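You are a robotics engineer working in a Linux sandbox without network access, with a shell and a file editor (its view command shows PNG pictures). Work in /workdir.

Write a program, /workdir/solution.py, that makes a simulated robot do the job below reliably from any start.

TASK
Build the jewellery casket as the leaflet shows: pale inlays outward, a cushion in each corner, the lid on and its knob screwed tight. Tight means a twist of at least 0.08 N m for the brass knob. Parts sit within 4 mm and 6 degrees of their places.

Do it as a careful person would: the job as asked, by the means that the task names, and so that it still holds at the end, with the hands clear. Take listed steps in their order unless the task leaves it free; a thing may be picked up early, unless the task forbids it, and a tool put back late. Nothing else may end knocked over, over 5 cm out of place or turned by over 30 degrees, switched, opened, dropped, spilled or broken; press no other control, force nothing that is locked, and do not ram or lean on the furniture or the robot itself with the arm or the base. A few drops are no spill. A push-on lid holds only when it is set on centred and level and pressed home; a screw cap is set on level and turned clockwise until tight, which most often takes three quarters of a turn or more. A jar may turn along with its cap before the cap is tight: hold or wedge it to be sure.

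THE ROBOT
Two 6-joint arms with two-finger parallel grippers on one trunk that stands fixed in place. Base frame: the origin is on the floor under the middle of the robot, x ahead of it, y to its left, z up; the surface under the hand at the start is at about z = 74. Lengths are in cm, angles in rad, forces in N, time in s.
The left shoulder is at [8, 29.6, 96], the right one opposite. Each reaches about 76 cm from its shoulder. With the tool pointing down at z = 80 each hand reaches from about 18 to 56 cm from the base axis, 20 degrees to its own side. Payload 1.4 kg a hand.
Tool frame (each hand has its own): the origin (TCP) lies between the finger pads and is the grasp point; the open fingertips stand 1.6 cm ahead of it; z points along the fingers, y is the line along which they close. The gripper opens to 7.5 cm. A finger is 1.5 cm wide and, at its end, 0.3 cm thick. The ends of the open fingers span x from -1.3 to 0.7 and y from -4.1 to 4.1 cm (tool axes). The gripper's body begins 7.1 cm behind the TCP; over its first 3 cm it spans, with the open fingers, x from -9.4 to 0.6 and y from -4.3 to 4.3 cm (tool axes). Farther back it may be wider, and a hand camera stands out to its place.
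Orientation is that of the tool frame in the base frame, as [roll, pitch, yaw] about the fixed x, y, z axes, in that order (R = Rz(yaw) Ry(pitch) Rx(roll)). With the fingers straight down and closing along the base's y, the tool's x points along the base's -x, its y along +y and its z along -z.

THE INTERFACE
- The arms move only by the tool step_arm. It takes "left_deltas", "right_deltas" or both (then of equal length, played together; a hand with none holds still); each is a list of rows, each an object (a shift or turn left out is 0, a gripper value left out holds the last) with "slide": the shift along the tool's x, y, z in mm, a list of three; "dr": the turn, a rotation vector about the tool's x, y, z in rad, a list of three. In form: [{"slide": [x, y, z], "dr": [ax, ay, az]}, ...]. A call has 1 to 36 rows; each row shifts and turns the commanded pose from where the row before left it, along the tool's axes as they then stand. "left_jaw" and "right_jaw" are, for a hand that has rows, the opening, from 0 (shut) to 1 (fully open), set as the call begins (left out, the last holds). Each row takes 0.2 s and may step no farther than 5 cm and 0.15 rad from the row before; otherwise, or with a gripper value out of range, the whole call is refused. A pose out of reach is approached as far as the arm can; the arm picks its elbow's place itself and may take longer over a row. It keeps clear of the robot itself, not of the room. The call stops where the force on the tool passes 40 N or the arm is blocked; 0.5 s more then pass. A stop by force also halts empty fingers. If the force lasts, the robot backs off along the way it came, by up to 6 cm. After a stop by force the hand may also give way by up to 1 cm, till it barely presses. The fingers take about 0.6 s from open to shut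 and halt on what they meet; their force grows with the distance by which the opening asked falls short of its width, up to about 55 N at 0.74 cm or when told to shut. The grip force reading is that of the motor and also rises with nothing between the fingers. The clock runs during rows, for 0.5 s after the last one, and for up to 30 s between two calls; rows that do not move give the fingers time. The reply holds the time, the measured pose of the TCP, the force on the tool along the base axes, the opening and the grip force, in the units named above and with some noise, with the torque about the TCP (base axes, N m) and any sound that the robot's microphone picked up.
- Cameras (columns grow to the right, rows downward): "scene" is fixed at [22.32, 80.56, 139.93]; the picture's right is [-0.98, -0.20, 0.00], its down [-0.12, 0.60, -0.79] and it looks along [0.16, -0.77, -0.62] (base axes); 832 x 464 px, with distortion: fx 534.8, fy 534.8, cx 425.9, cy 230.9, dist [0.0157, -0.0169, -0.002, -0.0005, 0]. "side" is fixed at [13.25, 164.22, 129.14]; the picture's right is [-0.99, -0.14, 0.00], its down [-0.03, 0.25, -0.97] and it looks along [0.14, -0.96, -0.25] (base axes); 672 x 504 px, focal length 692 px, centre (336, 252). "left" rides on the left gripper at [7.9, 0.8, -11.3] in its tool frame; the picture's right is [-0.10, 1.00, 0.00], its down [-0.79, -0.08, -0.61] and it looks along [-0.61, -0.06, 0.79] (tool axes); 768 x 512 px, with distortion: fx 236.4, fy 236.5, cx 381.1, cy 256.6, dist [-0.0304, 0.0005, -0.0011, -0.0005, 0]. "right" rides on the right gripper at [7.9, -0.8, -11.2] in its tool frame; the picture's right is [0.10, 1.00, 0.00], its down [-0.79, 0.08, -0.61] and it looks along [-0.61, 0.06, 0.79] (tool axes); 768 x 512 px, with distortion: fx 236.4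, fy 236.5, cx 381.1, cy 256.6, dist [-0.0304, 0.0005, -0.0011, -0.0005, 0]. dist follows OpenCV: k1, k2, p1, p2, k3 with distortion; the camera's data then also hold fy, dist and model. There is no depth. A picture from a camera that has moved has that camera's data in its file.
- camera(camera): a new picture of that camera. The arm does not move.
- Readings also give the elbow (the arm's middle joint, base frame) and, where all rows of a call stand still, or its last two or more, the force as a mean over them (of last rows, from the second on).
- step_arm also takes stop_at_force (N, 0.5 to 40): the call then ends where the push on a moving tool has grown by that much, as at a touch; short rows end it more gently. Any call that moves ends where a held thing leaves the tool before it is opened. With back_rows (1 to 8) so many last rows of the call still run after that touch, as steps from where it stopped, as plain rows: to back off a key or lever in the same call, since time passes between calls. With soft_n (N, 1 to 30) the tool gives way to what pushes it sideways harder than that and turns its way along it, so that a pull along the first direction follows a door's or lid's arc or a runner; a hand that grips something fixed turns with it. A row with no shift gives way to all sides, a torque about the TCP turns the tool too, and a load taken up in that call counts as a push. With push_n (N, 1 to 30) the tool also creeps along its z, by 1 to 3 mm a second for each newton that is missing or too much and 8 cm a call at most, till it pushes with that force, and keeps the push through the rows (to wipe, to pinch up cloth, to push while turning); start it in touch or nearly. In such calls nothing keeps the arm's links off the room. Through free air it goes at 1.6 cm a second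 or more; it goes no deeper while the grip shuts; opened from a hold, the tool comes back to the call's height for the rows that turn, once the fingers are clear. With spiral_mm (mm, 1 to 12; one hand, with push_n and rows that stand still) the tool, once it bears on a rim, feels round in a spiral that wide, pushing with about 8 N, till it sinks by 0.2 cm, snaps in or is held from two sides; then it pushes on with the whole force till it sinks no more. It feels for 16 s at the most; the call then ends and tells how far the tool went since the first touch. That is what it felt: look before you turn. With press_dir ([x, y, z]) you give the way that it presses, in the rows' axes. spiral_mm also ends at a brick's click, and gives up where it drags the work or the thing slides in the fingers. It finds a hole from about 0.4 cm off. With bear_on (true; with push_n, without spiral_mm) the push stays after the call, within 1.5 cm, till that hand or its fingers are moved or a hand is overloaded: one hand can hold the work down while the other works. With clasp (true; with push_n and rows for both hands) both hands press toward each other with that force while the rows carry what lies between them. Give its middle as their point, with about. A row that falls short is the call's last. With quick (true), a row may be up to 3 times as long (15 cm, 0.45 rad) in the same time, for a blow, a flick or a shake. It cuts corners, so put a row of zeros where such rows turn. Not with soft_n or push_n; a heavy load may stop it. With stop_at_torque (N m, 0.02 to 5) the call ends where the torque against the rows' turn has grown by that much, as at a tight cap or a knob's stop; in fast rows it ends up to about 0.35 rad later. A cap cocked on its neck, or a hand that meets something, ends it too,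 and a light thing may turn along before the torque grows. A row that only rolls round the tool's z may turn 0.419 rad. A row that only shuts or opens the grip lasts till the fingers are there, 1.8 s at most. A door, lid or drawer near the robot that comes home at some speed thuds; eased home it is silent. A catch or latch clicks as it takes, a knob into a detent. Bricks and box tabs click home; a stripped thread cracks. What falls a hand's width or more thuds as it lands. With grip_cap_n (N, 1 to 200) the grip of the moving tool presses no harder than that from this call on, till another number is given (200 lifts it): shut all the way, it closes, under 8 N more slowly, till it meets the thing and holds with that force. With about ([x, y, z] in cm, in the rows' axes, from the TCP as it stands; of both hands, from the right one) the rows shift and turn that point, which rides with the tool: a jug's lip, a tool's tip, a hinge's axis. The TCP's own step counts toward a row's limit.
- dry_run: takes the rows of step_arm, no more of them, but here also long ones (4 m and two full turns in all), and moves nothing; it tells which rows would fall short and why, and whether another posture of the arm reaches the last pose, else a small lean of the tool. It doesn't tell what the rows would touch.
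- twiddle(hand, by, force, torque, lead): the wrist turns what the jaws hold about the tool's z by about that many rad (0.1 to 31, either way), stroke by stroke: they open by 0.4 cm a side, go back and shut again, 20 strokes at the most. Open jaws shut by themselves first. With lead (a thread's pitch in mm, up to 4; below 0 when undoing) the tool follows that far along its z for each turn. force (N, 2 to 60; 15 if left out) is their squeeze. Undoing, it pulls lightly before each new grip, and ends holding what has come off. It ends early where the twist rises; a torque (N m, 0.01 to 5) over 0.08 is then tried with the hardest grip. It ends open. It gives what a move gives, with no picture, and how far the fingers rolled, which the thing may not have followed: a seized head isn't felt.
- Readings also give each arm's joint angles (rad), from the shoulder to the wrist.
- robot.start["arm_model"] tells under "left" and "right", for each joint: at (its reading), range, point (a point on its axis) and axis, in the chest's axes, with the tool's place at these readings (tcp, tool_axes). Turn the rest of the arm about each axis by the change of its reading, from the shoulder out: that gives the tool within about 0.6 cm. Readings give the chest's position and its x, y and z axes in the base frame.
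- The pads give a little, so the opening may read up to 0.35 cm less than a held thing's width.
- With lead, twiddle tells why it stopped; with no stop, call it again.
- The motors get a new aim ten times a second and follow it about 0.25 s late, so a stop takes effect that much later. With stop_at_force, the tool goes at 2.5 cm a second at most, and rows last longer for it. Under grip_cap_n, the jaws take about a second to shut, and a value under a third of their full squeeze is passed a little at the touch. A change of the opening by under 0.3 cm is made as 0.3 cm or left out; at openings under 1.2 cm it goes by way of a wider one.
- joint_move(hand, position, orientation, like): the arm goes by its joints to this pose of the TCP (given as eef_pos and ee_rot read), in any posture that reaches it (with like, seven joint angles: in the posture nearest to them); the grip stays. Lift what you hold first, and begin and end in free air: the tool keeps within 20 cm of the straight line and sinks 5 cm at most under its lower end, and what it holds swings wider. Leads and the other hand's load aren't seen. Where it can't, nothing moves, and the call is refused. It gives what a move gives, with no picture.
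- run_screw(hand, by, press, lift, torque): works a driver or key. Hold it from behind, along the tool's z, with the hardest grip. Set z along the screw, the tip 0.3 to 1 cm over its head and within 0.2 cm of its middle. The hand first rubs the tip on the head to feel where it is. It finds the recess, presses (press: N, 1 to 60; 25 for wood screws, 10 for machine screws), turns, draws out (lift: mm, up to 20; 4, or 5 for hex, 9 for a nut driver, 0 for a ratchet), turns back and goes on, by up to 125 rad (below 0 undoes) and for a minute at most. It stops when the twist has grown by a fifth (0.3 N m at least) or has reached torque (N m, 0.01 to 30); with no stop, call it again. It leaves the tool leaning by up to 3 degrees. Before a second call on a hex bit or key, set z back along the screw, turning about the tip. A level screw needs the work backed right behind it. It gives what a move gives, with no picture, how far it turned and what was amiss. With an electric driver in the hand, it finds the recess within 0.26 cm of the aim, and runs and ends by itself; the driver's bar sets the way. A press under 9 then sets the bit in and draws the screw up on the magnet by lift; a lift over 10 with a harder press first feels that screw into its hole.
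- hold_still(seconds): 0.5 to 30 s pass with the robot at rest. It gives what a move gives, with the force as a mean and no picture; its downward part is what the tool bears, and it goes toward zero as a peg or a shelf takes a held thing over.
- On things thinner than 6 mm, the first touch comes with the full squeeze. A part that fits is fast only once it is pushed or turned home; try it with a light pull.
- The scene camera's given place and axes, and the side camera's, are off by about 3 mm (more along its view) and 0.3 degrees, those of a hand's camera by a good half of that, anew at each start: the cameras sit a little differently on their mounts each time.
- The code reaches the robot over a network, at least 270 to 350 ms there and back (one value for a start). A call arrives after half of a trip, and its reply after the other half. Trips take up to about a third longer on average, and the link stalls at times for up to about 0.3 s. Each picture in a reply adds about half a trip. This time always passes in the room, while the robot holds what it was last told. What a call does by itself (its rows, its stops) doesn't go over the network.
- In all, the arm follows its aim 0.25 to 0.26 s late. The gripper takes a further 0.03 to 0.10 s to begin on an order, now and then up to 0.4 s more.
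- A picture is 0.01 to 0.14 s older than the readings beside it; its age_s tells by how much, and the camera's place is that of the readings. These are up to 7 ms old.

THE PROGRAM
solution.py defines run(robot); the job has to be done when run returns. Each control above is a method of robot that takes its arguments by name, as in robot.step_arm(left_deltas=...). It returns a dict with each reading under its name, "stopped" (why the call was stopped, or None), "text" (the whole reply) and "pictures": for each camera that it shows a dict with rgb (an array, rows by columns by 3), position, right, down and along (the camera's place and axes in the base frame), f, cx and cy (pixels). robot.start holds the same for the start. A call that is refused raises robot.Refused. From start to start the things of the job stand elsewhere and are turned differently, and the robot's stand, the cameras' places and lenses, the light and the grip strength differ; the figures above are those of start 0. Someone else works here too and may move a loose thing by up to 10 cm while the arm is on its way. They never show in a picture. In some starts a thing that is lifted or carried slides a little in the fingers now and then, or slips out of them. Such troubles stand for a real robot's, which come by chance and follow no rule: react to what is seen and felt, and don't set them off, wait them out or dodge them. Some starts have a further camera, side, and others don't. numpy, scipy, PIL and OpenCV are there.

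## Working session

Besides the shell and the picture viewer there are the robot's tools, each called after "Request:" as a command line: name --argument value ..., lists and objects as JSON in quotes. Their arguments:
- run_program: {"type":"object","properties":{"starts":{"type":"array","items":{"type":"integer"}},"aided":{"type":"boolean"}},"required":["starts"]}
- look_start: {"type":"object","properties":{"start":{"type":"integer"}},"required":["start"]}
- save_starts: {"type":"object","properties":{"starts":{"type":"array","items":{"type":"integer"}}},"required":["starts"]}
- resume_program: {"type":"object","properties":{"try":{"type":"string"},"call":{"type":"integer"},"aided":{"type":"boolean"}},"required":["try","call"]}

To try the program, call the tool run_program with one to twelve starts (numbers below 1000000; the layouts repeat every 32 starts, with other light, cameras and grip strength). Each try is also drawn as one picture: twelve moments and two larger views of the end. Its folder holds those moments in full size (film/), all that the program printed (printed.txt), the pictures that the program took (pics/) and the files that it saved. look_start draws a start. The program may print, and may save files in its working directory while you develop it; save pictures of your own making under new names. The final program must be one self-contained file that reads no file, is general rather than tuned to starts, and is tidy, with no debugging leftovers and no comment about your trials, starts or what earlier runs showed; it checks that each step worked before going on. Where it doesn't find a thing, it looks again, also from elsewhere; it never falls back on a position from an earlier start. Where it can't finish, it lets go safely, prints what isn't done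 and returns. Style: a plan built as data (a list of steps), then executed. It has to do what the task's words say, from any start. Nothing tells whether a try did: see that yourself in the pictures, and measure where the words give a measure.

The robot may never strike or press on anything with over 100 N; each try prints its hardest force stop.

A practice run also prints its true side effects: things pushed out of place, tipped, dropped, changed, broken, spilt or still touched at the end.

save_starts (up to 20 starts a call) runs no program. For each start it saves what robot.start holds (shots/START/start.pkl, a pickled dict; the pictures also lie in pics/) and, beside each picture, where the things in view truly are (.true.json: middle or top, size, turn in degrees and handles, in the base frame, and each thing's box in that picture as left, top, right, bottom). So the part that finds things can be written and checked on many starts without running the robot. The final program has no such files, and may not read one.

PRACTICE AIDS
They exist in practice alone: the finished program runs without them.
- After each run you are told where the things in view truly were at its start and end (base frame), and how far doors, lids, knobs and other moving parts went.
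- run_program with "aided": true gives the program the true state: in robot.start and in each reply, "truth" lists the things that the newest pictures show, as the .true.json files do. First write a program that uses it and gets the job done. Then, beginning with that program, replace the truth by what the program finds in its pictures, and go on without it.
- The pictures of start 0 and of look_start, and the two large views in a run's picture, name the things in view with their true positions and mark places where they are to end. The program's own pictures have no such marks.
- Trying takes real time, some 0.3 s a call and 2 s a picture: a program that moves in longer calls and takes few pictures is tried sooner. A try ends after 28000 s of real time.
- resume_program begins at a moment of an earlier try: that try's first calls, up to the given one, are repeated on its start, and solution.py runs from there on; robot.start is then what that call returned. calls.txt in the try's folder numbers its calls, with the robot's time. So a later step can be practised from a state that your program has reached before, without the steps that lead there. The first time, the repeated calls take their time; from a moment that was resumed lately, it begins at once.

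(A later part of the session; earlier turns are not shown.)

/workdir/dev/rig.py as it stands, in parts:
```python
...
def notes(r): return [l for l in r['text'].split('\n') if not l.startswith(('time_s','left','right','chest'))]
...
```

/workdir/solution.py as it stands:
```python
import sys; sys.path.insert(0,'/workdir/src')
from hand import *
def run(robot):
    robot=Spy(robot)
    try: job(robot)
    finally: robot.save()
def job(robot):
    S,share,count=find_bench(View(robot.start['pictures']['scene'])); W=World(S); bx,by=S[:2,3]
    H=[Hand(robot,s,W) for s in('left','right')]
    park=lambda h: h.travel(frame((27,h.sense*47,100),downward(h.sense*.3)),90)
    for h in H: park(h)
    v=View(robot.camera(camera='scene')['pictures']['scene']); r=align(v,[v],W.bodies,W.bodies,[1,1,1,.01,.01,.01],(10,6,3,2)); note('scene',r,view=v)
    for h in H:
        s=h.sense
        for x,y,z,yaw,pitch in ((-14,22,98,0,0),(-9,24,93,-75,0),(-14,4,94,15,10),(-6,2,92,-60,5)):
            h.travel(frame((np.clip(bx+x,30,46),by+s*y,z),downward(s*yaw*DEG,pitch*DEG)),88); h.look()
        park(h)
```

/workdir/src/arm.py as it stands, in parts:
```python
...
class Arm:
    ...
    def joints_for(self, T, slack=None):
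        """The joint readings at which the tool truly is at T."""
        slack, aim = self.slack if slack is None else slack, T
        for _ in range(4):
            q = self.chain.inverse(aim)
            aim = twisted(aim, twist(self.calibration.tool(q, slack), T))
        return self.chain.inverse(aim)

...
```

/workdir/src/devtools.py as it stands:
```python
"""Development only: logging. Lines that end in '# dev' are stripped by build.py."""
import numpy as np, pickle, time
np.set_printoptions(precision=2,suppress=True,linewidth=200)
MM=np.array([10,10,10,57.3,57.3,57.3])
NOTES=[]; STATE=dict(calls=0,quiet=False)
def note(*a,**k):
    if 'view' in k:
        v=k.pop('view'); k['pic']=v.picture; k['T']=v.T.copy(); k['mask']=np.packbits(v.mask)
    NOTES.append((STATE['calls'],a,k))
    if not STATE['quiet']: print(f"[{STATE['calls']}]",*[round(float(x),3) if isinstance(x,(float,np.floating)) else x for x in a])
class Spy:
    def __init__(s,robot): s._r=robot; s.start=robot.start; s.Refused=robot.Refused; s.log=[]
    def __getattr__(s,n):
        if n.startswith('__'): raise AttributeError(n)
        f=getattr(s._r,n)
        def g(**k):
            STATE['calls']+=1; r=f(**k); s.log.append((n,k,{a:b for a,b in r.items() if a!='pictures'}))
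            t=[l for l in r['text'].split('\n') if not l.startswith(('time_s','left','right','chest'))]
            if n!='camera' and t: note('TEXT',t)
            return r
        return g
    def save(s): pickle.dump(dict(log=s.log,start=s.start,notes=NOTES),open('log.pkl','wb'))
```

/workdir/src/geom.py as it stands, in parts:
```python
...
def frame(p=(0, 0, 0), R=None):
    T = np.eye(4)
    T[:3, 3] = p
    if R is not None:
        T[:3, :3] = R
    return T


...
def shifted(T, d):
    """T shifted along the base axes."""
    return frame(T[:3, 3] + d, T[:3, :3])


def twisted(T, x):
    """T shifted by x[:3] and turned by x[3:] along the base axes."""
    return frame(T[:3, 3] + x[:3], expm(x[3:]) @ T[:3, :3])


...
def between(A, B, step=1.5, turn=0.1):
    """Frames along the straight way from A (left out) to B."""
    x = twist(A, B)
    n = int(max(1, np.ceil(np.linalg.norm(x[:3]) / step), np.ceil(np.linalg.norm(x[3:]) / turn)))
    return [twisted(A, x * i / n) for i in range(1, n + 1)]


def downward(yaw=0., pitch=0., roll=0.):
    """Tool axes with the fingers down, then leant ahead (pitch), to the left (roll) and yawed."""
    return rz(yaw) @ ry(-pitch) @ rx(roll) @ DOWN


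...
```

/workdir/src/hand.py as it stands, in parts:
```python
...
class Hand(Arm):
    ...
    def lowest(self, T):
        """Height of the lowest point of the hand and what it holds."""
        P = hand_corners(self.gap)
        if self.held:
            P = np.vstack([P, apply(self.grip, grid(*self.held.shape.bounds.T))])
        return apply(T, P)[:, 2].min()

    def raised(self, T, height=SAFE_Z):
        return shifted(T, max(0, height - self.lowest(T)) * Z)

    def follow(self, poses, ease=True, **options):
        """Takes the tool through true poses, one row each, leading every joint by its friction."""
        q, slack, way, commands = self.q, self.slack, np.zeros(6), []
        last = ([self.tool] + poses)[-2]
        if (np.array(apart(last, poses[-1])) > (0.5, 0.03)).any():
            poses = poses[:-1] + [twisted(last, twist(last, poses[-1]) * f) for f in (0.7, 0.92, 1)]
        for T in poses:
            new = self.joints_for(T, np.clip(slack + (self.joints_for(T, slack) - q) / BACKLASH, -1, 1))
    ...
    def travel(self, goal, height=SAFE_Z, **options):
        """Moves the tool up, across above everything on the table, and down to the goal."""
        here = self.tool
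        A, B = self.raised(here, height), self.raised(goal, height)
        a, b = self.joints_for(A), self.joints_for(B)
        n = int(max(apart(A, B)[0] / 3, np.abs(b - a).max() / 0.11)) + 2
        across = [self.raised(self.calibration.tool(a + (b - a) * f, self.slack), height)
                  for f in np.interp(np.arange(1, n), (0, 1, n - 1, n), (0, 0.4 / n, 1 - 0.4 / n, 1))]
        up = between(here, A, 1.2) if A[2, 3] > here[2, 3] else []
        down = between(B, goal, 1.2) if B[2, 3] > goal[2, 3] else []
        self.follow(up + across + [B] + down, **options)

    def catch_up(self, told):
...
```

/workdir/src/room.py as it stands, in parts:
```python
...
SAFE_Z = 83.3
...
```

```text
[6] follow left 15 q err [-2.27 -5.84  0.42 -6.97 -3.1  -0.88] way [-1.  1. -1. -1. -1.  1.] F [-4.6  2.2 -1.6]
[7] catch left [-0.02  0.07  0.   -0.01 -0.07  0.  ] [ 0. -0. -0.]
[7] look left 0.88 806 [-3.43 -7.69 -1.65 -0.32  0.15  0.05]
[8] follow left 21 q err [ 1.24 -0.33 -2.9   3.25 -0.59  1.73] way [-1.  1. -1.  1.  1. -1.] F [-5.7  6.3 -3.7]
[9] catch left [-0.01  0.06 -0.05 -0.01 -0.08 -0.05] [-0.01 -0.01 -0.01]
[9] look left 0.88 968 [-4.67 -2.33 -2.82  0.27 -0.1   0.04]
Traceback (most recent call last):
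  File "solution.py", line 5, in run
    try: job(robot)
         ~~~^^^^^^^
  File "solution.py", line 16, in job
    h.travel(frame((np.clip(bx+x,30,46),by+s*y,z),downward(s*yaw*DEG,pitch*DEG)),88); h.look()
    ~~~~~~~~^^^^^^^^^^^^^^^^^^^^^^^^^^^^^^^^^^^^^^^^^^^^^^^^^^^^^^^^^^^^^^^^^^^^^^^^
  File "/workdir/src/hand.py", line 74, in travel
    self.follow(up + across + [B] + down, **options)
    ~~~~~~~~~~~^^^^^^^^^^^^^^^^^^^^^^^^^^^^^^^^^^^^^
  File "/workdir/src/hand.py", line 43, in follow
    raise Trouble(f'the {self.side} arm cannot reach that far')
hand.Trouble: the left arm cannot reach that far

start 9: the program ran to its end; ended at 63 s after 21 calls; force stops 0; side effects: none; picture: runs/009_start9/film.png
truly, at the start (base frame, cm): corner post middle [59.3, 9.4, 76.1], turned -179.0 degrees; corner post middle [55.4, 1.2, 78.2], turned -24.0 degrees; corner post middle [27.2, 27.7, 78.2], turned -162.0 degrees; corner post middle [39.4, -24.3, 78.2], turned 31.0 degrees; long side panel middle [53.4, 19.5, 77.6], turned -90.0 degrees; long side panel middle [49.1, 19.5, 77.6], turned -90.0 degrees; short end panel middle [44.8, 19.5, 77.6], turned -90.0 degrees; short end panel middle [40.5, 19.5, 77.6], turned -90.0 degrees; long divider middle [36.2, 19.5, 76.8], turned -90.0 degrees; cross divider middle [31.9, 19.5, 76.8], turned -90.0 degrees; cross divider middle [27.6, 19.5, 76.8], turned -90.0 degrees; red velvet cushion middle [22.5, -13.2, 76.0], turned 9.0 degrees; red velvet cushion middle [27.1, -21.7, 76.5], turned -178.0 degrees; red velvet cushion middle [27.6, -30.4, 76.5], turned -23.0 degrees; red velvet cushion middle [31.2, -41.5, 76.5], turned -113.0 degrees; casket lid middle [48.7, -30.0, 77.5], turned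 -90.0 degrees
truly, at the end (base frame, cm): corner post middle [59.3, 9.4, 76.1], turned -179.0 degrees; corner post middle [55.4, 1.2, 78.2], turned -24.0 degrees; corner post middle [27.2, 27.7, 78.2], turned -162.0 degrees; corner post middle [39.4, -24.3, 78.2], turned 31.0 degrees; long side panel middle [53.4, 19.5, 77.6], turned -90.0 degrees; long side panel middle [49.1, 19.5, 77.6], turned -90.0 degrees; short end panel middle [44.8, 19.5, 77.6], turned -90.0 degrees; short end panel middle [40.5, 19.5, 77.6], turned -90.0 degrees; long divider middle [36.2, 19.5, 76.8], turned -90.0 degrees; cross divider middle [31.9, 19.5, 76.8], turned -90.0 degrees; cross divider middle [27.6, 19.5, 76.8], turned -90.0 degrees; red velvet cushion middle [22.5, -13.2, 76.0], turned 9.0 degrees; red velvet cushion middle [27.1, -21.7, 76.5], turned -178.0 degrees; red velvet cushion middle [27.6, -30.4, 76.5], turned -23.0 degrees; red velvet cushion middle [31.2, -41.5, 76.5], turned -113.0 degrees; casket lid middle [48.7, -30.0, 77.5], turned -90.0 degrees
[1] follow left 15 q err [ 1.27 -1.2   3.55  2.94 -4.15  5.96] way [ 1. -1.  1.  1. -1.  1.] F [2.5 0.1 1.1]
[2] follow right 13 q err [ -0.95   5.46 -17.88   2.91 -10.47  -0.3 ] way [-1.  1. -1. -1. -1. -1.] F [0.8 1.2 0.8]
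[3] scene (np.float64(0.9129353233830846), np.int64(1101))
[4] follow left 13 q err [ 8.06  5.5  -9.7   1.35  1.71  1.42] way [-1.  1.  1. -1.  1. -1.] F [1.2 1.2 1.5]
[5] catch left [-0.01  0.01 -0.   -0.01  0.01  0.01] [0.   0.02 0.01]
[5] look left 0.91 1246 [ 2.15 21.49  1.88  3.42  2.05 -1.98]
[6] follow left 15 q err [ 5.19 -1.67 -4.    1.92 -5.18  2.77] way [-1.  1.  1. -1. -1.  1.] F [0.8 0.7 2.4]
[7] catch left [ 0.01  0.11  0.    0.02 -0.09  0.01] [ 0. -0. -0.]
[7] look left 0.9 787 [ 0.08  5.85 -0.2  -0.1   0.37 -0.24]
[8] follow left 22 q err [-0.59 -2.16 -4.75  6.    7.35 -1.89] way [-1.  1. -1.  1.  1. -1.] F [-1.1  3.1  0.1]
[9] catch left [ 0.01  0.1   0.06  0.02 -0.08  0.07] [ 0.01  0.   -0.  ]
[9] look left 0.91 1012 [-2.03  3.36 -0.38  0.51  0.15 -0.23]
[10] follow left 16 q err [-1.81 -0.79 -6.94  0.72 -5.61 -0.16] way [ 1.  1. -1.  1. -1.  1.] F [ 1.4 -2.7  2.1]
[11] catch left [ 0.02  0.09  0.    0.03 -0.06  0.  ] [-0.02  0.05 -0.03]
[11] look left 0.87 460 [-5.95  2.11  0.74  0.18  0.05 -0.03]
[12] follow left 20 q err [-4.9  -0.57  5.61 -7.15  7.92  2.09] way [ 1. -1.  1. -1.  1.  1.] F [ 1.6 -0.7  0.7]
[13] follow right 11 q err [-1.29 -0.57  2.53 -6.74  9.28  0.21] way [ 1. -1.  1. -1.  1.  1.] F [ 1.2 -0.8 -0.7]
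[14] catch right [-0.    0.01  0.    0.   -0.    0.  ] [0.01 0.   0.  ]
[14] look right 0.92 1045 [ 0.93 14.89  1.76  1.   -1.93  1.1 ]
[15] follow right 15 q err [-1.07  0.43 -0.09 -0.63 -5.28  2.44] way [ 1.  1.  1. -1. -1. -1.] F [-2.1 -0.1 -0.2]
[16] catch right [ 0.    0.07  0.    0.01 -0.07  0.01] [-0. -0. -0.]
[16] look right 0.89 263 [ 0.89  1.97 -0.31  0.13 -0.09  0.14]
[17] follow right 22 q err [ 1.93  1.57 -8.96 -0.97 -5.43  0.48] way [ 1.  1. -1. -1. -1.  1.] F [-1.8 -2.1 -0.3]
[18] catch right [ 0.01  0.08 -0.02  0.01 -0.07 -0.02] [ 0.    0.   -0.01]
[18] look right 0.92 1174 [ 2.26 -0.9  -1.33 -1.2   0.03  0.13]
[19] follow right 16 q err [ 2.11 -2.65 -1.78  1.27  5.03  5.15] way [-1.  1. -1.  1.  1. -1.] F [-5.9 -3.9 -2.5]
[20] catch right [ 0.01  0.07 -0.01  0.02 -0.06 -0.01] [ 0.02 -0.01  0.01]
[20] look right 0.96 629 [ 3.58 -0.61 -0.13  0.06 -0.11 -0.02]
[21] follow right 18 q err [ 0.65  4.15 -5.32  5.52 -6.41  0.02] way [-1. -1.  1.  1. -1.  1.] F [ 3.8 -2.8  2.2]

start 10: the program crashed; ended at 7 s after 3 calls; force stops 0; side effects: none; picture: runs/009_start10/film.png
truly, at the start (base frame, cm): corner post middle [41.5, 3.0, 78.2], turned -18.0 degrees; corner post middle [41.9, -1.4, 78.2], turned 109.0 degrees; corner post middle [46.0, 6.3, 78.2], turned 58.0 degrees; corner post middle [37.3, 8.9, 77.1], turned 19.0 degrees; long side panel middle [68.4, 14.5, 77.6], turned -90.0 degrees; long side panel middle [64.1, 14.5, 77.6], turned -90.0 degrees; short end panel middle [59.8, 14.5, 77.6], turned -90.0 degrees; short end panel middle [55.5, 14.5, 77.6], turned -90.0 degrees; long divider middle [51.2, 14.5, 76.8], turned -90.0 degrees; cross divider middle [46.9, 14.5, 76.8], turned -90.0 degrees; cross divider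 middle [42.6, 14.5, 76.8], turned -90.0 degrees; red velvet cushion middle [50.5, -36.5, 76.5], turned -30.0 degrees; red velvet cushion middle [51.6, -46.5, 76.5], turned -58.0 degrees; red velvet cushion middle [42.0, -49.1, 76.0], turned 36.0 degrees; red velvet cushion middle [38.3, -39.7, 76.1], turned -130.0 degrees; casket lid middle [63.7, -35.0, 77.5], turned -90.0 degrees
truly, at the end (base frame, cm): corner post middle [41.5, 3.0, 78.2], turned -18.0 degrees; corner post middle [41.9, -1.4, 78.2], turned 109.0 degrees; corner post middle [46.0, 6.3, 78.2], turned 58.0 degrees; corner post middle [37.3, 8.9, 77.1], turned 19.0 degrees; long side panel middle [68.4, 14.5, 77.6], turned -90.0 degrees; long side panel middle [64.1, 14.5, 77.6], turned -90.0 degrees; short end panel middle [59.8, 14.5, 77.6], turned -90.0 degrees; short end panel middle [55.5, 14.5, 77.6], turned -90.0 degrees; long divider middle [51.2, 14.5, 76.8], turned -90.0 degrees; cross divider middle [46.9, 14.5, 76.8], turned -90.0 degrees; cross divider middle [42.6, 14.5, 76.8], turned -90.0 degrees; red velvet cushion middle [50.5, -36.5, 76.5], turned -30.0 degrees; red velvet cushion middle [51.6, -46.5, 76.5], turned -58.0 degrees; red velvet cushion middle [42.0, -49.1, 76.0], turned 36.0 degrees; red velvet cushion middle [38.3, -39.7, 76.1], turned -130.0 degrees; casket lid middle [63.7, -35.0, 77.5], turned -90.0 degrees
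[1] follow left 5 q err [-0.48  2.03 -2.49 -1.9   1.05  2.21] way [ 1.  1. -1.  1. -1. -1.] F [-3.3 -2.3 -2.8]
[2] follow right 14 q err [  0.82  -8.03  -0.33  -2.58 -17.71  -2.58] way [-1.   -0.98 -1.    1.   -1.   -1.  ] F [-0.5  0.6 -2.3]
[3] scene (np.float64(0.7860262008733624), np.int64(720))
Traceback (most recent call last):
  File "solution.py", line 5, in run
    try: job(robot)
         ~~~^^^^^^^
  File "solution.py", line 16, in job
    h.travel(frame((np.clip(bx+x,30,46),by+s*y,z),downward(s*yaw*DEG,pitch*DEG)),88); h.look()
    ~~~~~~~~^^^^^^^^^^^^^^^^^^^^^^^^^^^^^^^^^^^^^^^^^^^^^^^^^^^^^^^^^^^^^^^^^^^^^^^^
  File "/workdir/src/hand.py", line 74, in travel
    self.follow(up + across + [B] + down, **options)
    ~~~~~~~~~~~^^^^^^^^^^^^^^^^^^^^^^^^^^^^^^^^^^^^^
  File "/workdir/src/hand.py", line 43, in follow
    raise Trouble(f'the {self.side} arm cannot reach that far')
hand.Trouble: the left arm cannot reach that far

start 11: the program crashed; ended at 24 s after 9 calls; force stops 0; side effects: none; picture: runs/009_start11/film.png
truly, at the start (base frame, cm): corner post middle [55.7, 32.9, 78.2], turned 67.0 degrees; corner post middle [62.1, -12.4, 78.2], turned 172.0 degrees; corner post middle [45.1, -7.8, 78.2], turned -41.0 degrees; corner post middle [40.2, -32.8, 78.2], turned 73.0 degrees; long side panel middle [63.4, 24.5, 77.6], turned -90.0 degrees; long side panel middle [59.1, 24.5, 77.6], turned -90.0 degrees; short end panel middle [54.8, 24.5, 77.6], turned -90.0 degrees; short end panel middle [50.5, 24.5, 77.6], turned -90.0 degrees; long divider middle [46.2, 24.5, 76.8], turned -90.0 degrees; cross divider middle [41.9, 24.5, 76.8], turned -90.0 degrees; cross divider middle [37.6, 24.5, 76.8], turned -90.0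 degrees; red velvet cushion middle [34.7, -5.0, 76.5], turned 88.0 degrees; red velvet cushion middle [47.8, -39.3, 75.9], turned -75.0 degrees; red velvet cushion middle [37.1, -27.1, 76.5], turned -69.0 degrees; red velvet cushion middle [41.1, -38.9, 76.0], turned -171.0 degrees; casket lid middle [58.7, -25.0, 77.5], turned -90.0 degrees
truly, at the end (base frame, cm): corner post middle [55.7, 32.9, 78.2], turned 67.0 degrees; corner post middle [62.1, -12.4, 78.2], turned 172.0 degrees; corner post middle [45.1, -7.8, 78.2], turned -41.0 degrees; corner post middle [40.2, -32.8, 78.2], turned 73.0 degrees; long side panel middle [63.4, 24.5, 77.6], turned -90.0 degrees; long side panel middle [59.1, 24.5, 77.6], turned -90.0 degrees; short end panel middle [54.8, 24.5, 77.6], turned -90.0 degrees; short end panel middle [50.5, 24.5, 77.6], turned -90.0 degrees; long divider middle [46.2, 24.5, 76.8], turned -90.0 degrees; cross divider middle [41.9, 24.5, 76.8], turned -90.0 degrees; cross divider middle [37.6, 24.5, 76.8], turned -90.0 degrees; red velvet cushion middle [34.7, -5.0, 76.5], turned 88.0 degrees; red velvet cushion middle [47.8, -39.3, 75.9], turned -75.0 degrees; red velvet cushion middle [37.1, -27.1, 76.5], turned -69.0 degrees; red velvet cushion middle [41.1, -38.9, 76.0], turned -171.0 degrees; casket lid middle [58.7, -25.0, 77.5], turned -90.0 degrees
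[1] follow left 5 q err [-0.18  1.56 -4.74 -4.46 -5.63 -0.62] way [ 1.  1. -1. -1. -1. -1.] F [-2.  -2.6 -2.2]
[2] follow right 14 q err [ 2.19 -1.51 -8.15  8.06 -9.59  1.71] way [-1. -1. -1.  1. -1. -1.] F [ 1.5  0.7 -1.7]
[3] scene (np.float64(0.845766974015088), np.int64(1009))
[4] follow left 13 q err [-2.47  0.57 -7.29  3.16  3.72 -2.95] way [-1.  1. -1.  1.  1. -1.] F [-2.5  0.8 -1.6]
[5] catch left [ 0.   -0.   -0.01 -0.    0.01 -0.  ] [-0.01  0.    0.  ]
[5] look left 0.89 1039 [-2.51 -4.96 -0.19  1.72 -1.81 -2.2 ]
[6] follow left 15 q err [-0.78  1.23  5.61 -7.4  -7.22  1.16] way [-1.  1.  1. -1. -1.  1.] F [-1.6  0.1  0.4]
[7] catch left [-0.11 -0.   -0.   -0.12  0.    0.01] [-0.   -0.    0.01]
[7] look left 0.88 803 [-4.34 -3.73 -0.35 -0.52 -0.07  0.03]
[8] follow left 21 q err [  1.03   5.65 -17.51 -11.37   4.51  -0.06] way [-1.  1. -1. -1.  1. -1.] F [ 1.2 -0.5  1.4]
[9] catch left [-0.11 -0.   -0.05 -0.12 -0.   -0.04] [-0.01 -0.01 -0.01]
[9] look left 0.88 1020 [ 0.86  0.82 -1.46  0.81  0.07  0.17]
Traceback (most recent call last):
  File "solution.py", line 5, in run
    try: job(robot)
         ~~~^^^^^^^
  File "solution.py", line 16, in job
    h.travel(frame((np.clip(bx+x,30,46),by+s*y,z),downward(s*yaw*DEG,pitch*DEG)),88); h.look()
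    ~~~~~~~~^^^^^^^^^^^^^^^^^^^^^^^^^^^^^^^^^^^^^^^^^^^^^^^^^^^^^^^^^^^^^^^^^^^^^^^^
  File "/workdir/src/hand.py", line 74, in travel
    self.follow(up + across + [B] + down, **options)
    ~~~~~~~~~~~^^^^^^^^^^^^^^^^^^^^^^^^^^^^^^^^^^^^^
  File "/workdir/src/hand.py", line 43, in follow
    raise Trouble(f'the {self.side} arm cannot reach that far')
hand.Trouble: the left arm cannot reach that far
```

```bash
cd /workdir && ls runs | tail -13 && cat runs/010*/printed.txt | cut -c1-170
```

```text
008_start0
009_start0
009_start1
009_start10
009_start11
009_start2
009_start3
009_start4
009_start5
009_start6
009_start7
009_start8
009_start9cat: 'runs/010*/printed.txt': No such file or directory
```

```bash
cd /workdir
python - <<'E'
p='/workdir/src/devtools.py'; s=open(p).read()
s=s.replace("""    if not STATE['quiet']: print(f"[{STATE['calls']}]",*[round(float(x),3) if isinstance(x,(float,np.floating)) else x for x in a])""",
"""    if not STATE['quiet']:
        with open('notes.txt','a') as f: print(f"[{STATE['calls']}]",*[round(float(x),3) if isinstance(x,(float,np.floating)) else x for x in a],file=f)""")
open(p,'w').write(s)
p='/workdir/src/hand.py'; s=open(p).read()
s=s.replace("""    def raised(self, T, height=SAFE_Z):
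        return shifted(T, max(0, height - self.lowest(T)) * Z)
""","""    def raised(self, T, height=SAFE_Z):
        \"\"\"T lifted till all is above that height, and leant as far as it takes to stay within reach.\"\"\"
        for _ in range(40):
            T = shifted(T, max(0, height - self.lowest(T)) * Z)
            q = self.joints_for(T)
            if q[2] > 0.33:
                break
            T = twisted(T, np.r_[0, 0, 0, -0.02 * rz(q[0])[:, 1]])
        return T
""").replace("""        up = between(here, A, 1.2) if A[2, 3] > here[2, 3] else []
        down = between(B, goal, 1.2) if B[2, 3] > goal[2, 3] else []
        self.follow(up + across + [B] + down, **options)
""","""        up = between(here, A, 1.2) if A[2, 3] > here[2, 3] else []
        down = between(B, goal, 1.2) if B[2, 3] > goal[2, 3] + 0.1 else []
        self.follow([self.raised(T, 0) for T in up + across + [B] + down], **options)
""")
open(p,'w').write(s)
p='/workdir/solution.py'; s=open(p).read()
s=s.replace("h.travel(frame((np.clip(bx+x,30,46),by+s*y,z),downward(s*yaw*DEG,pitch*DEG)),88)","h.travel(h.raised(frame((np.clip(bx+x,30,44),by+s*y,z),downward(s*yaw*DEG,pitch*DEG))),88)")
open(p,'w').write(s)
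E
```

```text
(no output)
```

Request:
run_program --starts '[2,4,7,10,14,20,21,24,27]'

```text
start 2: the program ran to its end; ended at 63 s after 21 calls; force stops 0; side effects: none; picture: runs/010_start2/film.png
truly, at the start (base frame, cm): corner post middle [61.2, 18.0, 78.2], turned 27.0 degrees; corner post middle [47.8, 18.2, 78.2], turned 136.0 degrees; corner post middle [55.6, 17.3, 78.2], turned 13.0 degrees; corner post middle [37.1, 17.4, 78.2], turned -128.0 degrees; long side panel middle [58.4, 29.5, 77.6], turned -90.0 degrees; long side panel middle [54.1, 29.5, 77.6], turned -90.0 degrees; short end panel middle [49.8, 29.5, 77.6], turned -90.0 degrees; short end panel middle [45.5, 29.5, 77.6], turned -90.0 degrees; long divider middle [41.2, 29.5, 76.8], turned -90.0 degrees; cross divider middle [36.9, 29.5, 76.8], turned -90.0 degrees; cross divider middle [32.6, 29.5, 76.8], turned -90.0 degrees; red velvet cushion middle [28.7, 12.4, 76.3], turned 50.0 degrees; red velvet cushion middle [38.4, -22.3, 76.5], turned -179.0 degrees; red velvet cushion middle [28.3, -30.4, 76.1], turned -177.0 degrees; red velvet cushion middle [27.6, 5.2, 76.0], turned -112.0 degrees; casket lid middle [53.7, -20.0, 77.5], turned -90.0 degrees
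truly, at the end (base frame, cm): corner post middle [61.2, 18.0, 78.2], turned 27.0 degrees; corner post middle [47.8, 18.2, 78.2], turned 136.0 degrees; corner post middle [55.6, 17.3, 78.2], turned 13.0 degrees; corner post middle [37.1, 17.4, 78.2], turned -128.0 degrees; long side panel middle [58.4, 29.5, 77.6], turned -90.0 degrees; long side panel middle [54.1, 29.5, 77.6], turned -90.0 degrees; short end panel middle [49.8, 29.5, 77.6], turned -90.0 degrees; short end panel middle [45.5, 29.5, 77.6], turned -90.0 degrees; long divider middle [41.2, 29.5, 76.8], turned -90.0 degrees; cross divider middle [36.9, 29.5, 76.8], turned -90.0 degrees; cross divider middle [32.6, 29.5, 76.8], turned -90.0 degrees; red velvet cushion middle [28.7, 12.4, 76.3], turned 50.0 degrees; red velvet cushion middle [38.4, -22.3, 76.5], turned -179.0 degrees; red velvet cushion middle [28.3, -30.4, 76.1], turned -177.0 degrees; red velvet cushion middle [27.6, 5.2, 76.0], turned -112.0 degrees; casket lid middle [53.7, -20.0, 77.5], turned -90.0 degrees

start 4: the program crashed; ended at 34 s after 12 calls; force stops 0; side effects: none; picture: runs/010_start4/film.png
truly, at the start (base frame, cm): corner post middle [66.7, 18.1, 78.2], turned -38.0 degrees; corner post middle [37.6, 31.8, 77.1], turned -123.0 degrees; corner post middle [47.8, 10.4, 78.2], turned 32.0 degrees; corner post middle [51.7, -20.7, 78.2], turned -145.0 degrees; long side panel middle [68.4, 29.5, 77.6], turned -90.0 degrees; long side panel middle [64.1, 29.5, 77.6], turned -90.0 degrees; short end panel middle [59.8, 29.5, 77.6], turned -90.0 degrees; short end panel middle [55.5, 29.5, 77.6], turned -90.0 degrees; long divider middle [51.2, 29.5, 76.8], turned -90.0 degrees; cross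 divider middle [46.9, 29.5, 76.8], turned -90.0 degrees; cross divider middle [42.6, 29.5, 76.8], turned -90.0 degrees; red velvet cushion middle [43.0, -19.7, 76.5], turned -53.0 degrees; red velvet cushion middle [47.4, -26.6, 76.5], turned -180.0 degrees; red velvet cushion middle [51.3, -9.3, 76.5], turned 73.0 degrees; red velvet cushion middle [40.0, -29.2, 76.5], turned 106.0 degrees; casket lid middle [63.7, -20.0, 77.5], turned -90.0 degrees
truly, at the end (base frame, cm): corner post middle [66.7, 18.1, 78.2], turned -38.0 degrees; corner post middle [37.6, 31.8, 77.1], turned -123.0 degrees; corner post middle [47.8, 10.4, 78.2], turned 32.0 degrees; corner post middle [51.7, -20.7, 78.2], turned -145.0 degrees; long side panel middle [68.4, 29.5, 77.6], turned -90.0 degrees; long side panel middle [64.1, 29.5, 77.6], turned -90.0 degrees; short end panel middle [59.8, 29.5, 77.6], turned -90.0 degrees; short end panel middle [55.5, 29.5, 77.6], turned -90.0 degrees; long divider middle [51.2, 29.5, 76.8], turned -90.0 degrees; cross divider middle [46.9, 29.5, 76.8], turned -90.0 degrees; cross divider middle [42.6, 29.5, 76.8], turned -90.0 degrees; red velvet cushion middle [43.0, -19.7, 76.5], turned -53.0 degrees; red velvet cushion middle [47.4, -26.6, 76.5], turned -180.0 degrees; red velvet cushion middle [51.3, -9.3, 76.5], turned 73.0 degrees; red velvet cushion middle [40.0, -29.2, 76.5], turned 106.0 degrees; casket lid middle [63.7, -20.0, 77.5], turned -90.0 degrees
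Traceback (most recent call last):
  File "solution.py", line 5, in run
    try: job(robot)
         ~~~^^^^^^^
  File "solution.py", line 16, in job
    h.travel(h.raised(frame((np.clip(bx+x,30,44),by+s*y,z),downward(s*yaw*DEG,pitch*DEG))),88); h.look()
    ~~~~~~~~^^^^^^^^^^^^^^^^^^^^^^^^^^^^^^^^^^^^^^^^^^^^^^^^^^^^^^^^^^^^^^^^^^^^^^^^^^^^^^^^^^
  File "/workdir/src/hand.py", line 81, in travel
    self.follow([self.raised(T, 0) for T in up + across + [B] + down], **options)
    ~~~~~~~~~~~^^^^^^^^^^^^^^^^^^^^^^^^^^^^^^^^^^^^^^^^^^^^^^^^^^^^^^^^^^^^^^^^^^
  File "/workdir/src/hand.py", line 50, in follow
    raise Trouble(f'the {self.side} arm cannot reach that far')
hand.Trouble: the right arm cannot reach that far

start 7: the program ran to its end; ended at 62 s after 21 calls; force stops 0; side effects: none; picture: runs/010_start7/film.png
truly, at the start (base frame, cm): corner post middle [34.2, 2.6, 76.0], turned -112.0 degrees; corner post middle [22.5, -3.4, 77.1], turned 103.0 degrees; corner post middle [26.5, 10.6, 78.2], turned 89.0 degrees; corner post middle [52.2, -2.9, 78.2], turned 36.0 degrees; long side panel middle [53.4, 34.5, 77.6], turned -90.0 degrees; long side panel middle [49.1, 34.5, 77.6], turned -90.0 degrees; short end panel middle [44.8, 34.5, 77.6], turned -90.0 degrees; short end panel middle [40.5, 34.5, 77.6], turned -90.0 degrees; long divider middle [36.2, 34.5, 76.8], turned -90.0 degrees; cross divider middle [31.9, 34.5, 76.8], turned -90.0 degrees; cross divider middle [27.6, 34.5, 76.8], turned -90.0 degrees; red velvet cushion middle [32.2, -12.0, 76.5], turned -7.0 degrees; red velvet cushion middle [28.6, -28.9, 76.0], turned 36.0 degrees; red velvet cushion middle [24.9, -9.6, 76.5], turned -178.0 degrees; red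 velvet cushion middle [36.3, -19.2, 76.5], turned -4.0 degrees; casket lid middle [48.7, -15.0, 77.5], turned -90.0 degrees
truly, at the end (base frame, cm): corner post middle [34.2, 2.6, 76.0], turned -112.0 degrees; corner post middle [22.5, -3.4, 77.1], turned 103.0 degrees; corner post middle [26.5, 10.6, 78.2], turned 89.0 degrees; corner post middle [52.2, -2.9, 78.2], turned 36.0 degrees; long side panel middle [53.4, 34.5, 77.6], turned -90.0 degrees; long side panel middle [49.1, 34.5, 77.6], turned -90.0 degrees; short end panel middle [44.8, 34.5, 77.6], turned -90.0 degrees; short end panel middle [40.5, 34.5, 77.6], turned -90.0 degrees; long divider middle [36.2, 34.5, 76.8], turned -90.0 degrees; cross divider middle [31.9, 34.5, 76.8], turned -90.0 degrees; cross divider middle [27.6, 34.5, 76.8], turned -90.0 degrees; red velvet cushion middle [32.2, -12.0, 76.5], turned -7.0 degrees; red velvet cushion middle [28.6, -28.9, 76.0], turned 36.0 degrees; red velvet cushion middle [24.9, -9.6, 76.5], turned -178.0 degrees; red velvet cushion middle [36.3, -19.2, 76.5], turned -4.0 degrees; casket lid middle [48.7, -15.0, 77.5], turned -90.0 degrees

start 10: the program crashed; ended at 8 s after 3 calls; force stops 0; side effects: none; picture: runs/010_start10/film.png
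truly, at the start (base frame, cm): corner post middle [41.5, 3.0, 78.2], turned -18.0 degrees; corner post middle [41.9, -1.4, 78.2], turned 109.0 degrees; corner post middle [46.0, 6.3, 78.2], turned 58.0 degrees; corner post middle [37.3, 8.9, 77.1], turned 19.0 degrees; long side panel middle [68.4, 14.5, 77.6], turned -90.0 degrees; long side panel middle [64.1, 14.5, 77.6], turned -90.0 degrees; short end panel middle [59.8, 14.5, 77.6], turned -90.0 degrees; short end panel middle [55.5, 14.5, 77.6], turned -90.0 degrees; long divider middle [51.2, 14.5, 76.8], turned -90.0 degrees; cross divider middle [46.9, 14.5, 76.8], turned -90.0 degrees; cross divider middle [42.6, 14.5, 76.8], turned -90.0 degrees; red velvet cushion middle [50.5, -36.5, 76.5], turned -30.0 degrees; red velvet cushion middle [51.6, -46.5, 76.5], turned -58.0 degrees; red velvet cushion middle [42.0, -49.1, 76.0], turned 36.0 degrees; red velvet cushion middle [38.3, -39.7, 76.1], turned -130.0 degrees; casket lid middle [63.7, -35.0, 77.5], turned -90.0 degrees
truly, at the end (base frame, cm): corner post middle [41.5, 3.0, 78.2], turned -18.0 degrees; corner post middle [41.9, -1.4, 78.2], turned 109.0 degrees; corner post middle [46.0, 6.3, 78.2], turned 58.0 degrees; corner post middle [37.3, 8.9, 77.1], turned 19.0 degrees; long side panel middle [68.4, 14.5, 77.6], turned -90.0 degrees; long side panel middle [64.1, 14.5, 77.6], turned -90.0 degrees; short end panel middle [59.8, 14.5, 77.6], turned -90.0 degrees; short end panel middle [55.5, 14.5, 77.6], turned -90.0 degrees; long divider middle [51.2, 14.5, 76.8], turned -90.0 degrees; cross divider middle [46.9, 14.5, 76.8], turned -90.0 degrees; cross divider middle [42.6, 14.5, 76.8], turned -90.0 degrees; red velvet cushion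 middle [50.5, -36.5, 76.5], turned -30.0 degrees; red velvet cushion middle [51.6, -46.5, 76.5], turned -58.0 degrees; red velvet cushion middle [42.0, -49.1, 76.0], turned 36.0 degrees; red velvet cushion middle [38.3, -39.7, 76.1], turned -130.0 degrees; casket lid middle [63.7, -35.0, 77.5], turned -90.0 degrees
Traceback (most recent call last):
  File "solution.py", line 5, in run
    try: job(robot)
         ~~~^^^^^^^
  File "solution.py", line 16, in job
    h.travel(h.raised(frame((np.clip(bx+x,30,44),by+s*y,z),downward(s*yaw*DEG,pitch*DEG))),88); h.look()
    ~~~~~~~~^^^^^^^^^^^^^^^^^^^^^^^^^^^^^^^^^^^^^^^^^^^^^^^^^^^^^^^^^^^^^^^^^^^^^^^^^^^^^^^^^^
  File "/workdir/src/hand.py", line 81, in travel
    self.follow([self.raised(T, 0) for T in up + across + [B] + down], **options)
    ~~~~~~~~~~~^^^^^^^^^^^^^^^^^^^^^^^^^^^^^^^^^^^^^^^^^^^^^^^^^^^^^^^^^^^^^^^^^^
  File "/workdir/src/hand.py", line 50, in follow
    raise Trouble(f'the {self.side} arm cannot reach that far')
hand.Trouble: the left arm cannot reach that far

start 14: the program ran to its end; ended at 62 s after 21 calls; force stops 0; side effects: none; picture: runs/010_start14/film.png
truly, at the start (base frame, cm): corner post middle [44.3, 20.6, 78.2], turned -76.0 degrees; corner post middle [47.8, 21.6, 78.2], turned -11.0 degrees; corner post middle [28.8, 25.3, 77.1], turned 175.0 degrees; corner post middle [30.4, 16.1, 78.2], turned 98.0 degrees; long side panel middle [58.4, 29.5, 77.6], turned -90.0 degrees; long side panel middle [54.1, 29.5, 77.6], turned -90.0 degrees; short end panel middle [49.8, 29.5, 77.6], turned -90.0 degrees; short end panel middle [45.5, 29.5, 77.6], turned -90.0 degrees; long divider middle [41.2, 29.5, 76.8], turned -90.0 degrees; cross divider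 middle [36.9, 29.5, 76.8], turned -90.0 degrees; cross divider middle [32.6, 29.5, 76.8], turned -90.0 degrees; red velvet cushion middle [32.2, -16.2, 76.5], turned -122.0 degrees; red velvet cushion middle [41.0, -29.0, 76.5], turned -170.0 degrees; red velvet cushion middle [28.7, -5.7, 76.3], turned -13.0 degrees; red velvet cushion middle [28.7, -25.5, 76.2], turned -1.0 degrees; casket lid middle [53.7, -20.0, 77.5], turned -90.0 degrees
truly, at the end (base frame, cm): corner post middle [44.3, 20.6, 78.2], turned -76.0 degrees; corner post middle [47.8, 21.6, 78.2], turned -11.0 degrees; corner post middle [28.8, 25.3, 77.1], turned 175.0 degrees; corner post middle [30.4, 16.1, 78.2], turned 98.0 degrees; long side panel middle [58.4, 29.5, 77.6], turned -90.0 degrees; long side panel middle [54.1, 29.5, 77.6], turned -90.0 degrees; short end panel middle [49.8, 29.5, 77.6], turned -90.0 degrees; short end panel middle [45.5, 29.5, 77.6], turned -90.0 degrees; long divider middle [41.2, 29.5, 76.8], turned -90.0 degrees; cross divider middle [36.9, 29.5, 76.8], turned -90.0 degrees; cross divider middle [32.6, 29.5, 76.8], turned -90.0 degrees; red velvet cushion middle [32.2, -16.2, 76.5], turned -122.0 degrees; red velvet cushion middle [41.0, -29.0, 76.5], turned -170.0 degrees; red velvet cushion middle [28.7, -5.7, 76.3], turned -13.0 degrees; red velvet cushion middle [28.7, -25.5, 76.2], turned -1.0 degrees; casket lid middle [53.7, -20.0, 77.5], turned -90.0 degrees

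start 20: the program crashed; ended at 7 s after 3 calls; force stops 0; side effects: none; picture: runs/010_start20/film.png
truly, at the start (base frame, cm): corner post middle [70.9, 18.6, 74.9], turned -21.0 degrees; corner post middle [33.5, -16.9, 77.1], turned 123.0 degrees; corner post middle [43.8, -0.5, 78.2], turned -165.0 degrees; corner post middle [45.4, 4.1, 78.2], turned -66.0 degrees; long side panel middle [63.4, 14.5, 77.6], turned -90.0 degrees; long side panel middle [59.1, 14.5, 77.6], turned -90.0 degrees; short end panel middle [54.8, 14.5, 77.6], turned -90.0 degrees; short end panel middle [50.5, 14.5, 77.6], turned -90.0 degrees; long divider middle [46.2, 14.5, 76.8], turned -90.0 degrees; cross divider middle [41.9, 14.5, 76.8], turned -90.0 degrees; cross divider middle [37.6, 14.5, 76.8], turned -90.0 degrees; red velvet cushion middle [40.5, -23.4, 76.5], turned 143.0 degrees; red velvet cushion middle [42.1, -46.1, 76.5], turned -128.0 degrees; red velvet cushion middle [33.7, -7.7, 76.3], turned -80.0 degrees; red velvet cushion middle [41.9, -30.6, 76.5], turned -85.0 degrees; casket lid middle [58.7, -35.0, 77.5], turned -90.0 degrees
truly, at the end (base frame, cm): corner post middle [70.9, 18.6, 74.9], turned -21.0 degrees; corner post middle [33.5, -16.9, 77.1], turned 123.0 degrees; corner post middle [43.8, -0.5, 78.2], turned -165.0 degrees; corner post middle [45.4, 4.1, 78.2], turned -66.0 degrees; long side panel middle [63.4, 14.5, 77.6], turned -90.0 degrees; long side panel middle [59.1, 14.5, 77.6], turned -90.0 degrees; short end panel middle [54.8, 14.5, 77.6], turned -90.0 degrees; short end panel middle [50.5, 14.5, 77.6], turned -90.0 degrees; long divider middle [46.2, 14.5, 76.8], turned -90.0 degrees; cross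 divider middle [41.9, 14.5, 76.8], turned -90.0 degrees; cross divider middle [37.6, 14.5, 76.8], turned -90.0 degrees; red velvet cushion middle [40.5, -23.4, 76.5], turned 143.0 degrees; red velvet cushion middle [42.1, -46.1, 76.5], turned -128.0 degrees; red velvet cushion middle [33.7, -7.7, 76.3], turned -80.0 degrees; red velvet cushion middle [41.9, -30.6, 76.5], turned -85.0 degrees; casket lid middle [58.7, -35.0, 77.5], turned -90.0 degrees
Traceback (most recent call last):
  File "solution.py", line 5, in run
    try: job(robot)
         ~~~^^^^^^^
  File "solution.py", line 16, in job
    h.travel(h.raised(frame((np.clip(bx+x,30,44),by+s*y,z),downward(s*yaw*DEG,pitch*DEG))),88); h.look()
    ~~~~~~~~^^^^^^^^^^^^^^^^^^^^^^^^^^^^^^^^^^^^^^^^^^^^^^^^^^^^^^^^^^^^^^^^^^^^^^^^^^^^^^^^^^
  File "/workdir/src/hand.py", line 81, in travel
    self.follow([self.raised(T, 0) for T in up + across + [B] + down], **options)
    ~~~~~~~~~~~^^^^^^^^^^^^^^^^^^^^^^^^^^^^^^^^^^^^^^^^^^^^^^^^^^^^^^^^^^^^^^^^^^
  File "/workdir/src/hand.py", line 50, in follow
    raise Trouble(f'the {self.side} arm cannot reach that far')
hand.Trouble: the left arm cannot reach that far

start 21: the program ran to its end; ended at 60 s after 21 calls; force stops 0; side effects: none; picture: runs/010_start21/film.png
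truly, at the start (base frame, cm): corner post middle [64.9, 12.1, 74.9], turned -104.0 degrees; corner post middle [26.5, -17.6, 77.1], turned -105.0 degrees; corner post middle [36.6, -9.6, 78.2], turned 21.0 degrees; corner post middle [28.4, -12.7, 77.1], turned 123.0 degrees; long side panel middle [58.4, 24.5, 77.6], turned -90.0 degrees; long side panel middle [54.1, 24.5, 77.6], turned -90.0 degrees; short end panel middle [49.8, 24.5, 77.6], turned -90.0 degrees; short end panel middle [45.5, 24.5, 77.6], turned -90.0 degrees; long divider middle [41.2, 24.5, 76.8], turned -90.0 degrees; cross divider middle [36.9, 24.5, 76.8], turned -90.0 degrees; cross divider middle [32.6, 24.5, 76.8], turned -90.0 degrees; red velvet cushion middle [38.2, 5.2, 76.5], turned -179.0 degrees; red velvet cushion middle [40.2, -28.6, 76.5], turned 2.0 degrees; red velvet cushion middle [28.1, 9.0, 76.1], turned -31.0 degrees; red velvet cushion middle [32.9, -37.9, 76.2], turned -86.0 degrees; casket lid middle [53.7, -25.0, 77.5], turned -90.0 degrees
truly, at the end (base frame, cm): corner post middle [64.9, 12.1, 74.9], turned -104.0 degrees; corner post middle [26.5, -17.6, 77.1], turned -105.0 degrees; corner post middle [36.6, -9.6, 78.2], turned 21.0 degrees; corner post middle [28.4, -12.7, 77.1], turned 123.0 degrees; long side panel middle [58.4, 24.5, 77.6], turned -90.0 degrees; long side panel middle [54.1, 24.5, 77.6], turned -90.0 degrees; short end panel middle [49.8, 24.5, 77.6], turned -90.0 degrees; short end panel middle [45.5, 24.5, 77.6], turned -90.0 degrees; long divider middle [41.2, 24.5, 76.8], turned -90.0 degrees; cross divider middle [36.9, 24.5, 76.8], turned -90.0 degrees; cross divider middle [32.6, 24.5, 76.8], turned -90.0 degrees; red velvet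 cushion middle [38.2, 5.2, 76.5], turned -179.0 degrees; red velvet cushion middle [40.2, -28.6, 76.5], turned 2.0 degrees; red velvet cushion middle [28.1, 9.0, 76.1], turned -31.0 degrees; red velvet cushion middle [32.9, -37.9, 76.2], turned -86.0 degrees; casket lid middle [53.7, -25.0, 77.5], turned -90.0 degrees

start 24: the program ran to its end; ended at 60 s after 21 calls; force stops 0; side effects: none; picture: runs/010_start24/film.png
truly, at the start (base frame, cm): corner post middle [24.7, -0.4, 78.2], turned -163.0 degrees; corner post middle [18.0, -0.1, 77.1], turned -57.0 degrees; corner post middle [25.9, -12.9, 78.2], turned 175.0 degrees; corner post middle [28.8, 24.4, 78.2], turned -178.0 degrees; long side panel middle [48.4, 34.5, 77.6], turned -90.0 degrees; long side panel middle [44.1, 34.5, 77.6], turned -90.0 degrees; short end panel middle [39.8, 34.5, 77.6], turned -90.0 degrees; short end panel middle [35.5, 34.5, 77.6], turned -90.0 degrees; long divider middle [31.2, 34.5, 76.8], turned -90.0 degrees; cross divider middle [26.9, 34.5, 76.8], turned -90.0 degrees; cross divider middle [22.6, 34.5, 76.8], turned -90.0 degrees; red velvet cushion middle [21.0, -26.3, 76.5], turned 148.0 degrees; red velvet cushion middle [28.9, -29.4, 75.4], turned -115.0 degrees; red velvet cushion middle [19.6, 5.0, 76.5], turned 91.0 degrees; red velvet cushion middle [18.5, -6.3, 76.2], turned -155.0 degrees; casket lid middle [43.7, -15.0, 77.5], turned -90.0 degrees
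truly, at the end (base frame, cm): corner post middle [24.7, -0.4, 78.2], turned -163.0 degrees; corner post middle [18.0, -0.1, 77.1], turned -57.0 degrees; corner post middle [25.9, -12.9, 78.2], turned 175.0 degrees; corner post middle [28.8, 24.4, 78.2], turned -178.0 degrees; long side panel middle [48.4, 34.5, 77.6], turned -90.0 degrees; long side panel middle [44.1, 34.5, 77.6], turned -90.0 degrees; short end panel middle [39.8, 34.5, 77.6], turned -90.0 degrees; short end panel middle [35.5, 34.5, 77.6], turned -90.0 degrees; long divider middle [31.2, 34.5, 76.8], turned -90.0 degrees; cross divider middle [26.9, 34.5, 76.8], turned -90.0 degrees; cross divider middle [22.6, 34.5, 76.8], turned -90.0 degrees; red velvet cushion middle [21.0, -26.3, 76.5], turned 148.0 degrees; red velvet cushion middle [28.9, -29.4, 75.4], turned -115.0 degrees; red velvet cushion middle [19.6, 5.0, 76.5], turned 91.0 degrees; red velvet cushion middle [18.5, -6.3, 76.2], turned -155.0 degrees; casket lid middle [43.7, -15.0, 77.5], turned -90.0 degrees

start 27: the program ran to its end; ended at 61 s after 21 calls; force stops 0; side effects: none; picture: runs/010_start27/film.png
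truly, at the start (base frame, cm): corner post middle [56.3, 15.0, 78.2], turned 17.0 degrees; corner post middle [53.4, 23.5, 78.2], turned 150.0 degrees; corner post middle [23.8, 8.0, 77.1], turned 18.0 degrees; corner post middle [47.6, -28.7, 74.9], turned -86.0 degrees; long side panel middle [53.4, 34.5, 77.6], turned -90.0 degrees; long side panel middle [49.1, 34.5, 77.6], turned -90.0 degrees; short end panel middle [44.8, 34.5, 77.6], turned -90.0 degrees; short end panel middle [40.5, 34.5, 77.6], turned -90.0 degrees; long divider middle [36.2, 34.5, 76.8], turned -90.0 degrees; cross divider middle [31.9, 34.5, 76.8], turned -90.0 degrees; cross divider middle [27.6, 34.5, 76.8], turned -90.0 degrees; red velvet cushion middle [37.5, -7.4, 76.5], turned -117.0 degrees; red velvet cushion middle [30.7, -25.7, 76.5], turned 112.0 degrees; red velvet cushion middle [36.7, -17.9, 76.5], turned 139.0 degrees; red velvet cushion middle [26.1, -2.0, 76.5], turned 18.0 degrees; casket lid middle [48.7, -15.0, 77.5], turned -90.0 degrees
truly, at the end (base frame, cm): corner post middle [56.3, 15.0, 78.2], turned 17.0 degrees; corner post middle [53.4, 23.5, 78.2], turned 150.0 degrees; corner post middle [23.8, 8.0, 77.1], turned 18.0 degrees; corner post middle [47.6, -28.7, 74.9], turned -86.0 degrees; long side panel middle [53.4, 34.5, 77.6], turned -90.0 degrees; long side panel middle [49.1, 34.5, 77.6], turned -90.0 degrees; short end panel middle [44.8, 34.5, 77.6], turned -90.0 degrees; short end panel middle [40.5, 34.5, 77.6], turned -90.0 degrees; long divider middle [36.2, 34.5, 76.8], turned -90.0 degrees; cross divider middle [31.9, 34.5, 76.8], turned -90.0 degrees; cross divider middle [27.6, 34.5, 76.8], turned -90.0 degrees; red velvet cushion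 middle [37.5, -7.4, 76.5], turned -117.0 degrees; red velvet cushion middle [30.7, -25.7, 76.5], turned 112.0 degrees; red velvet cushion middle [36.7, -17.9, 76.5], turned 139.0 degrees; red velvet cushion middle [26.1, -2.0, 76.5], turned 18.0 degrees; casket lid middle [48.7, -15.0, 77.5], turned -90.0 degrees
```

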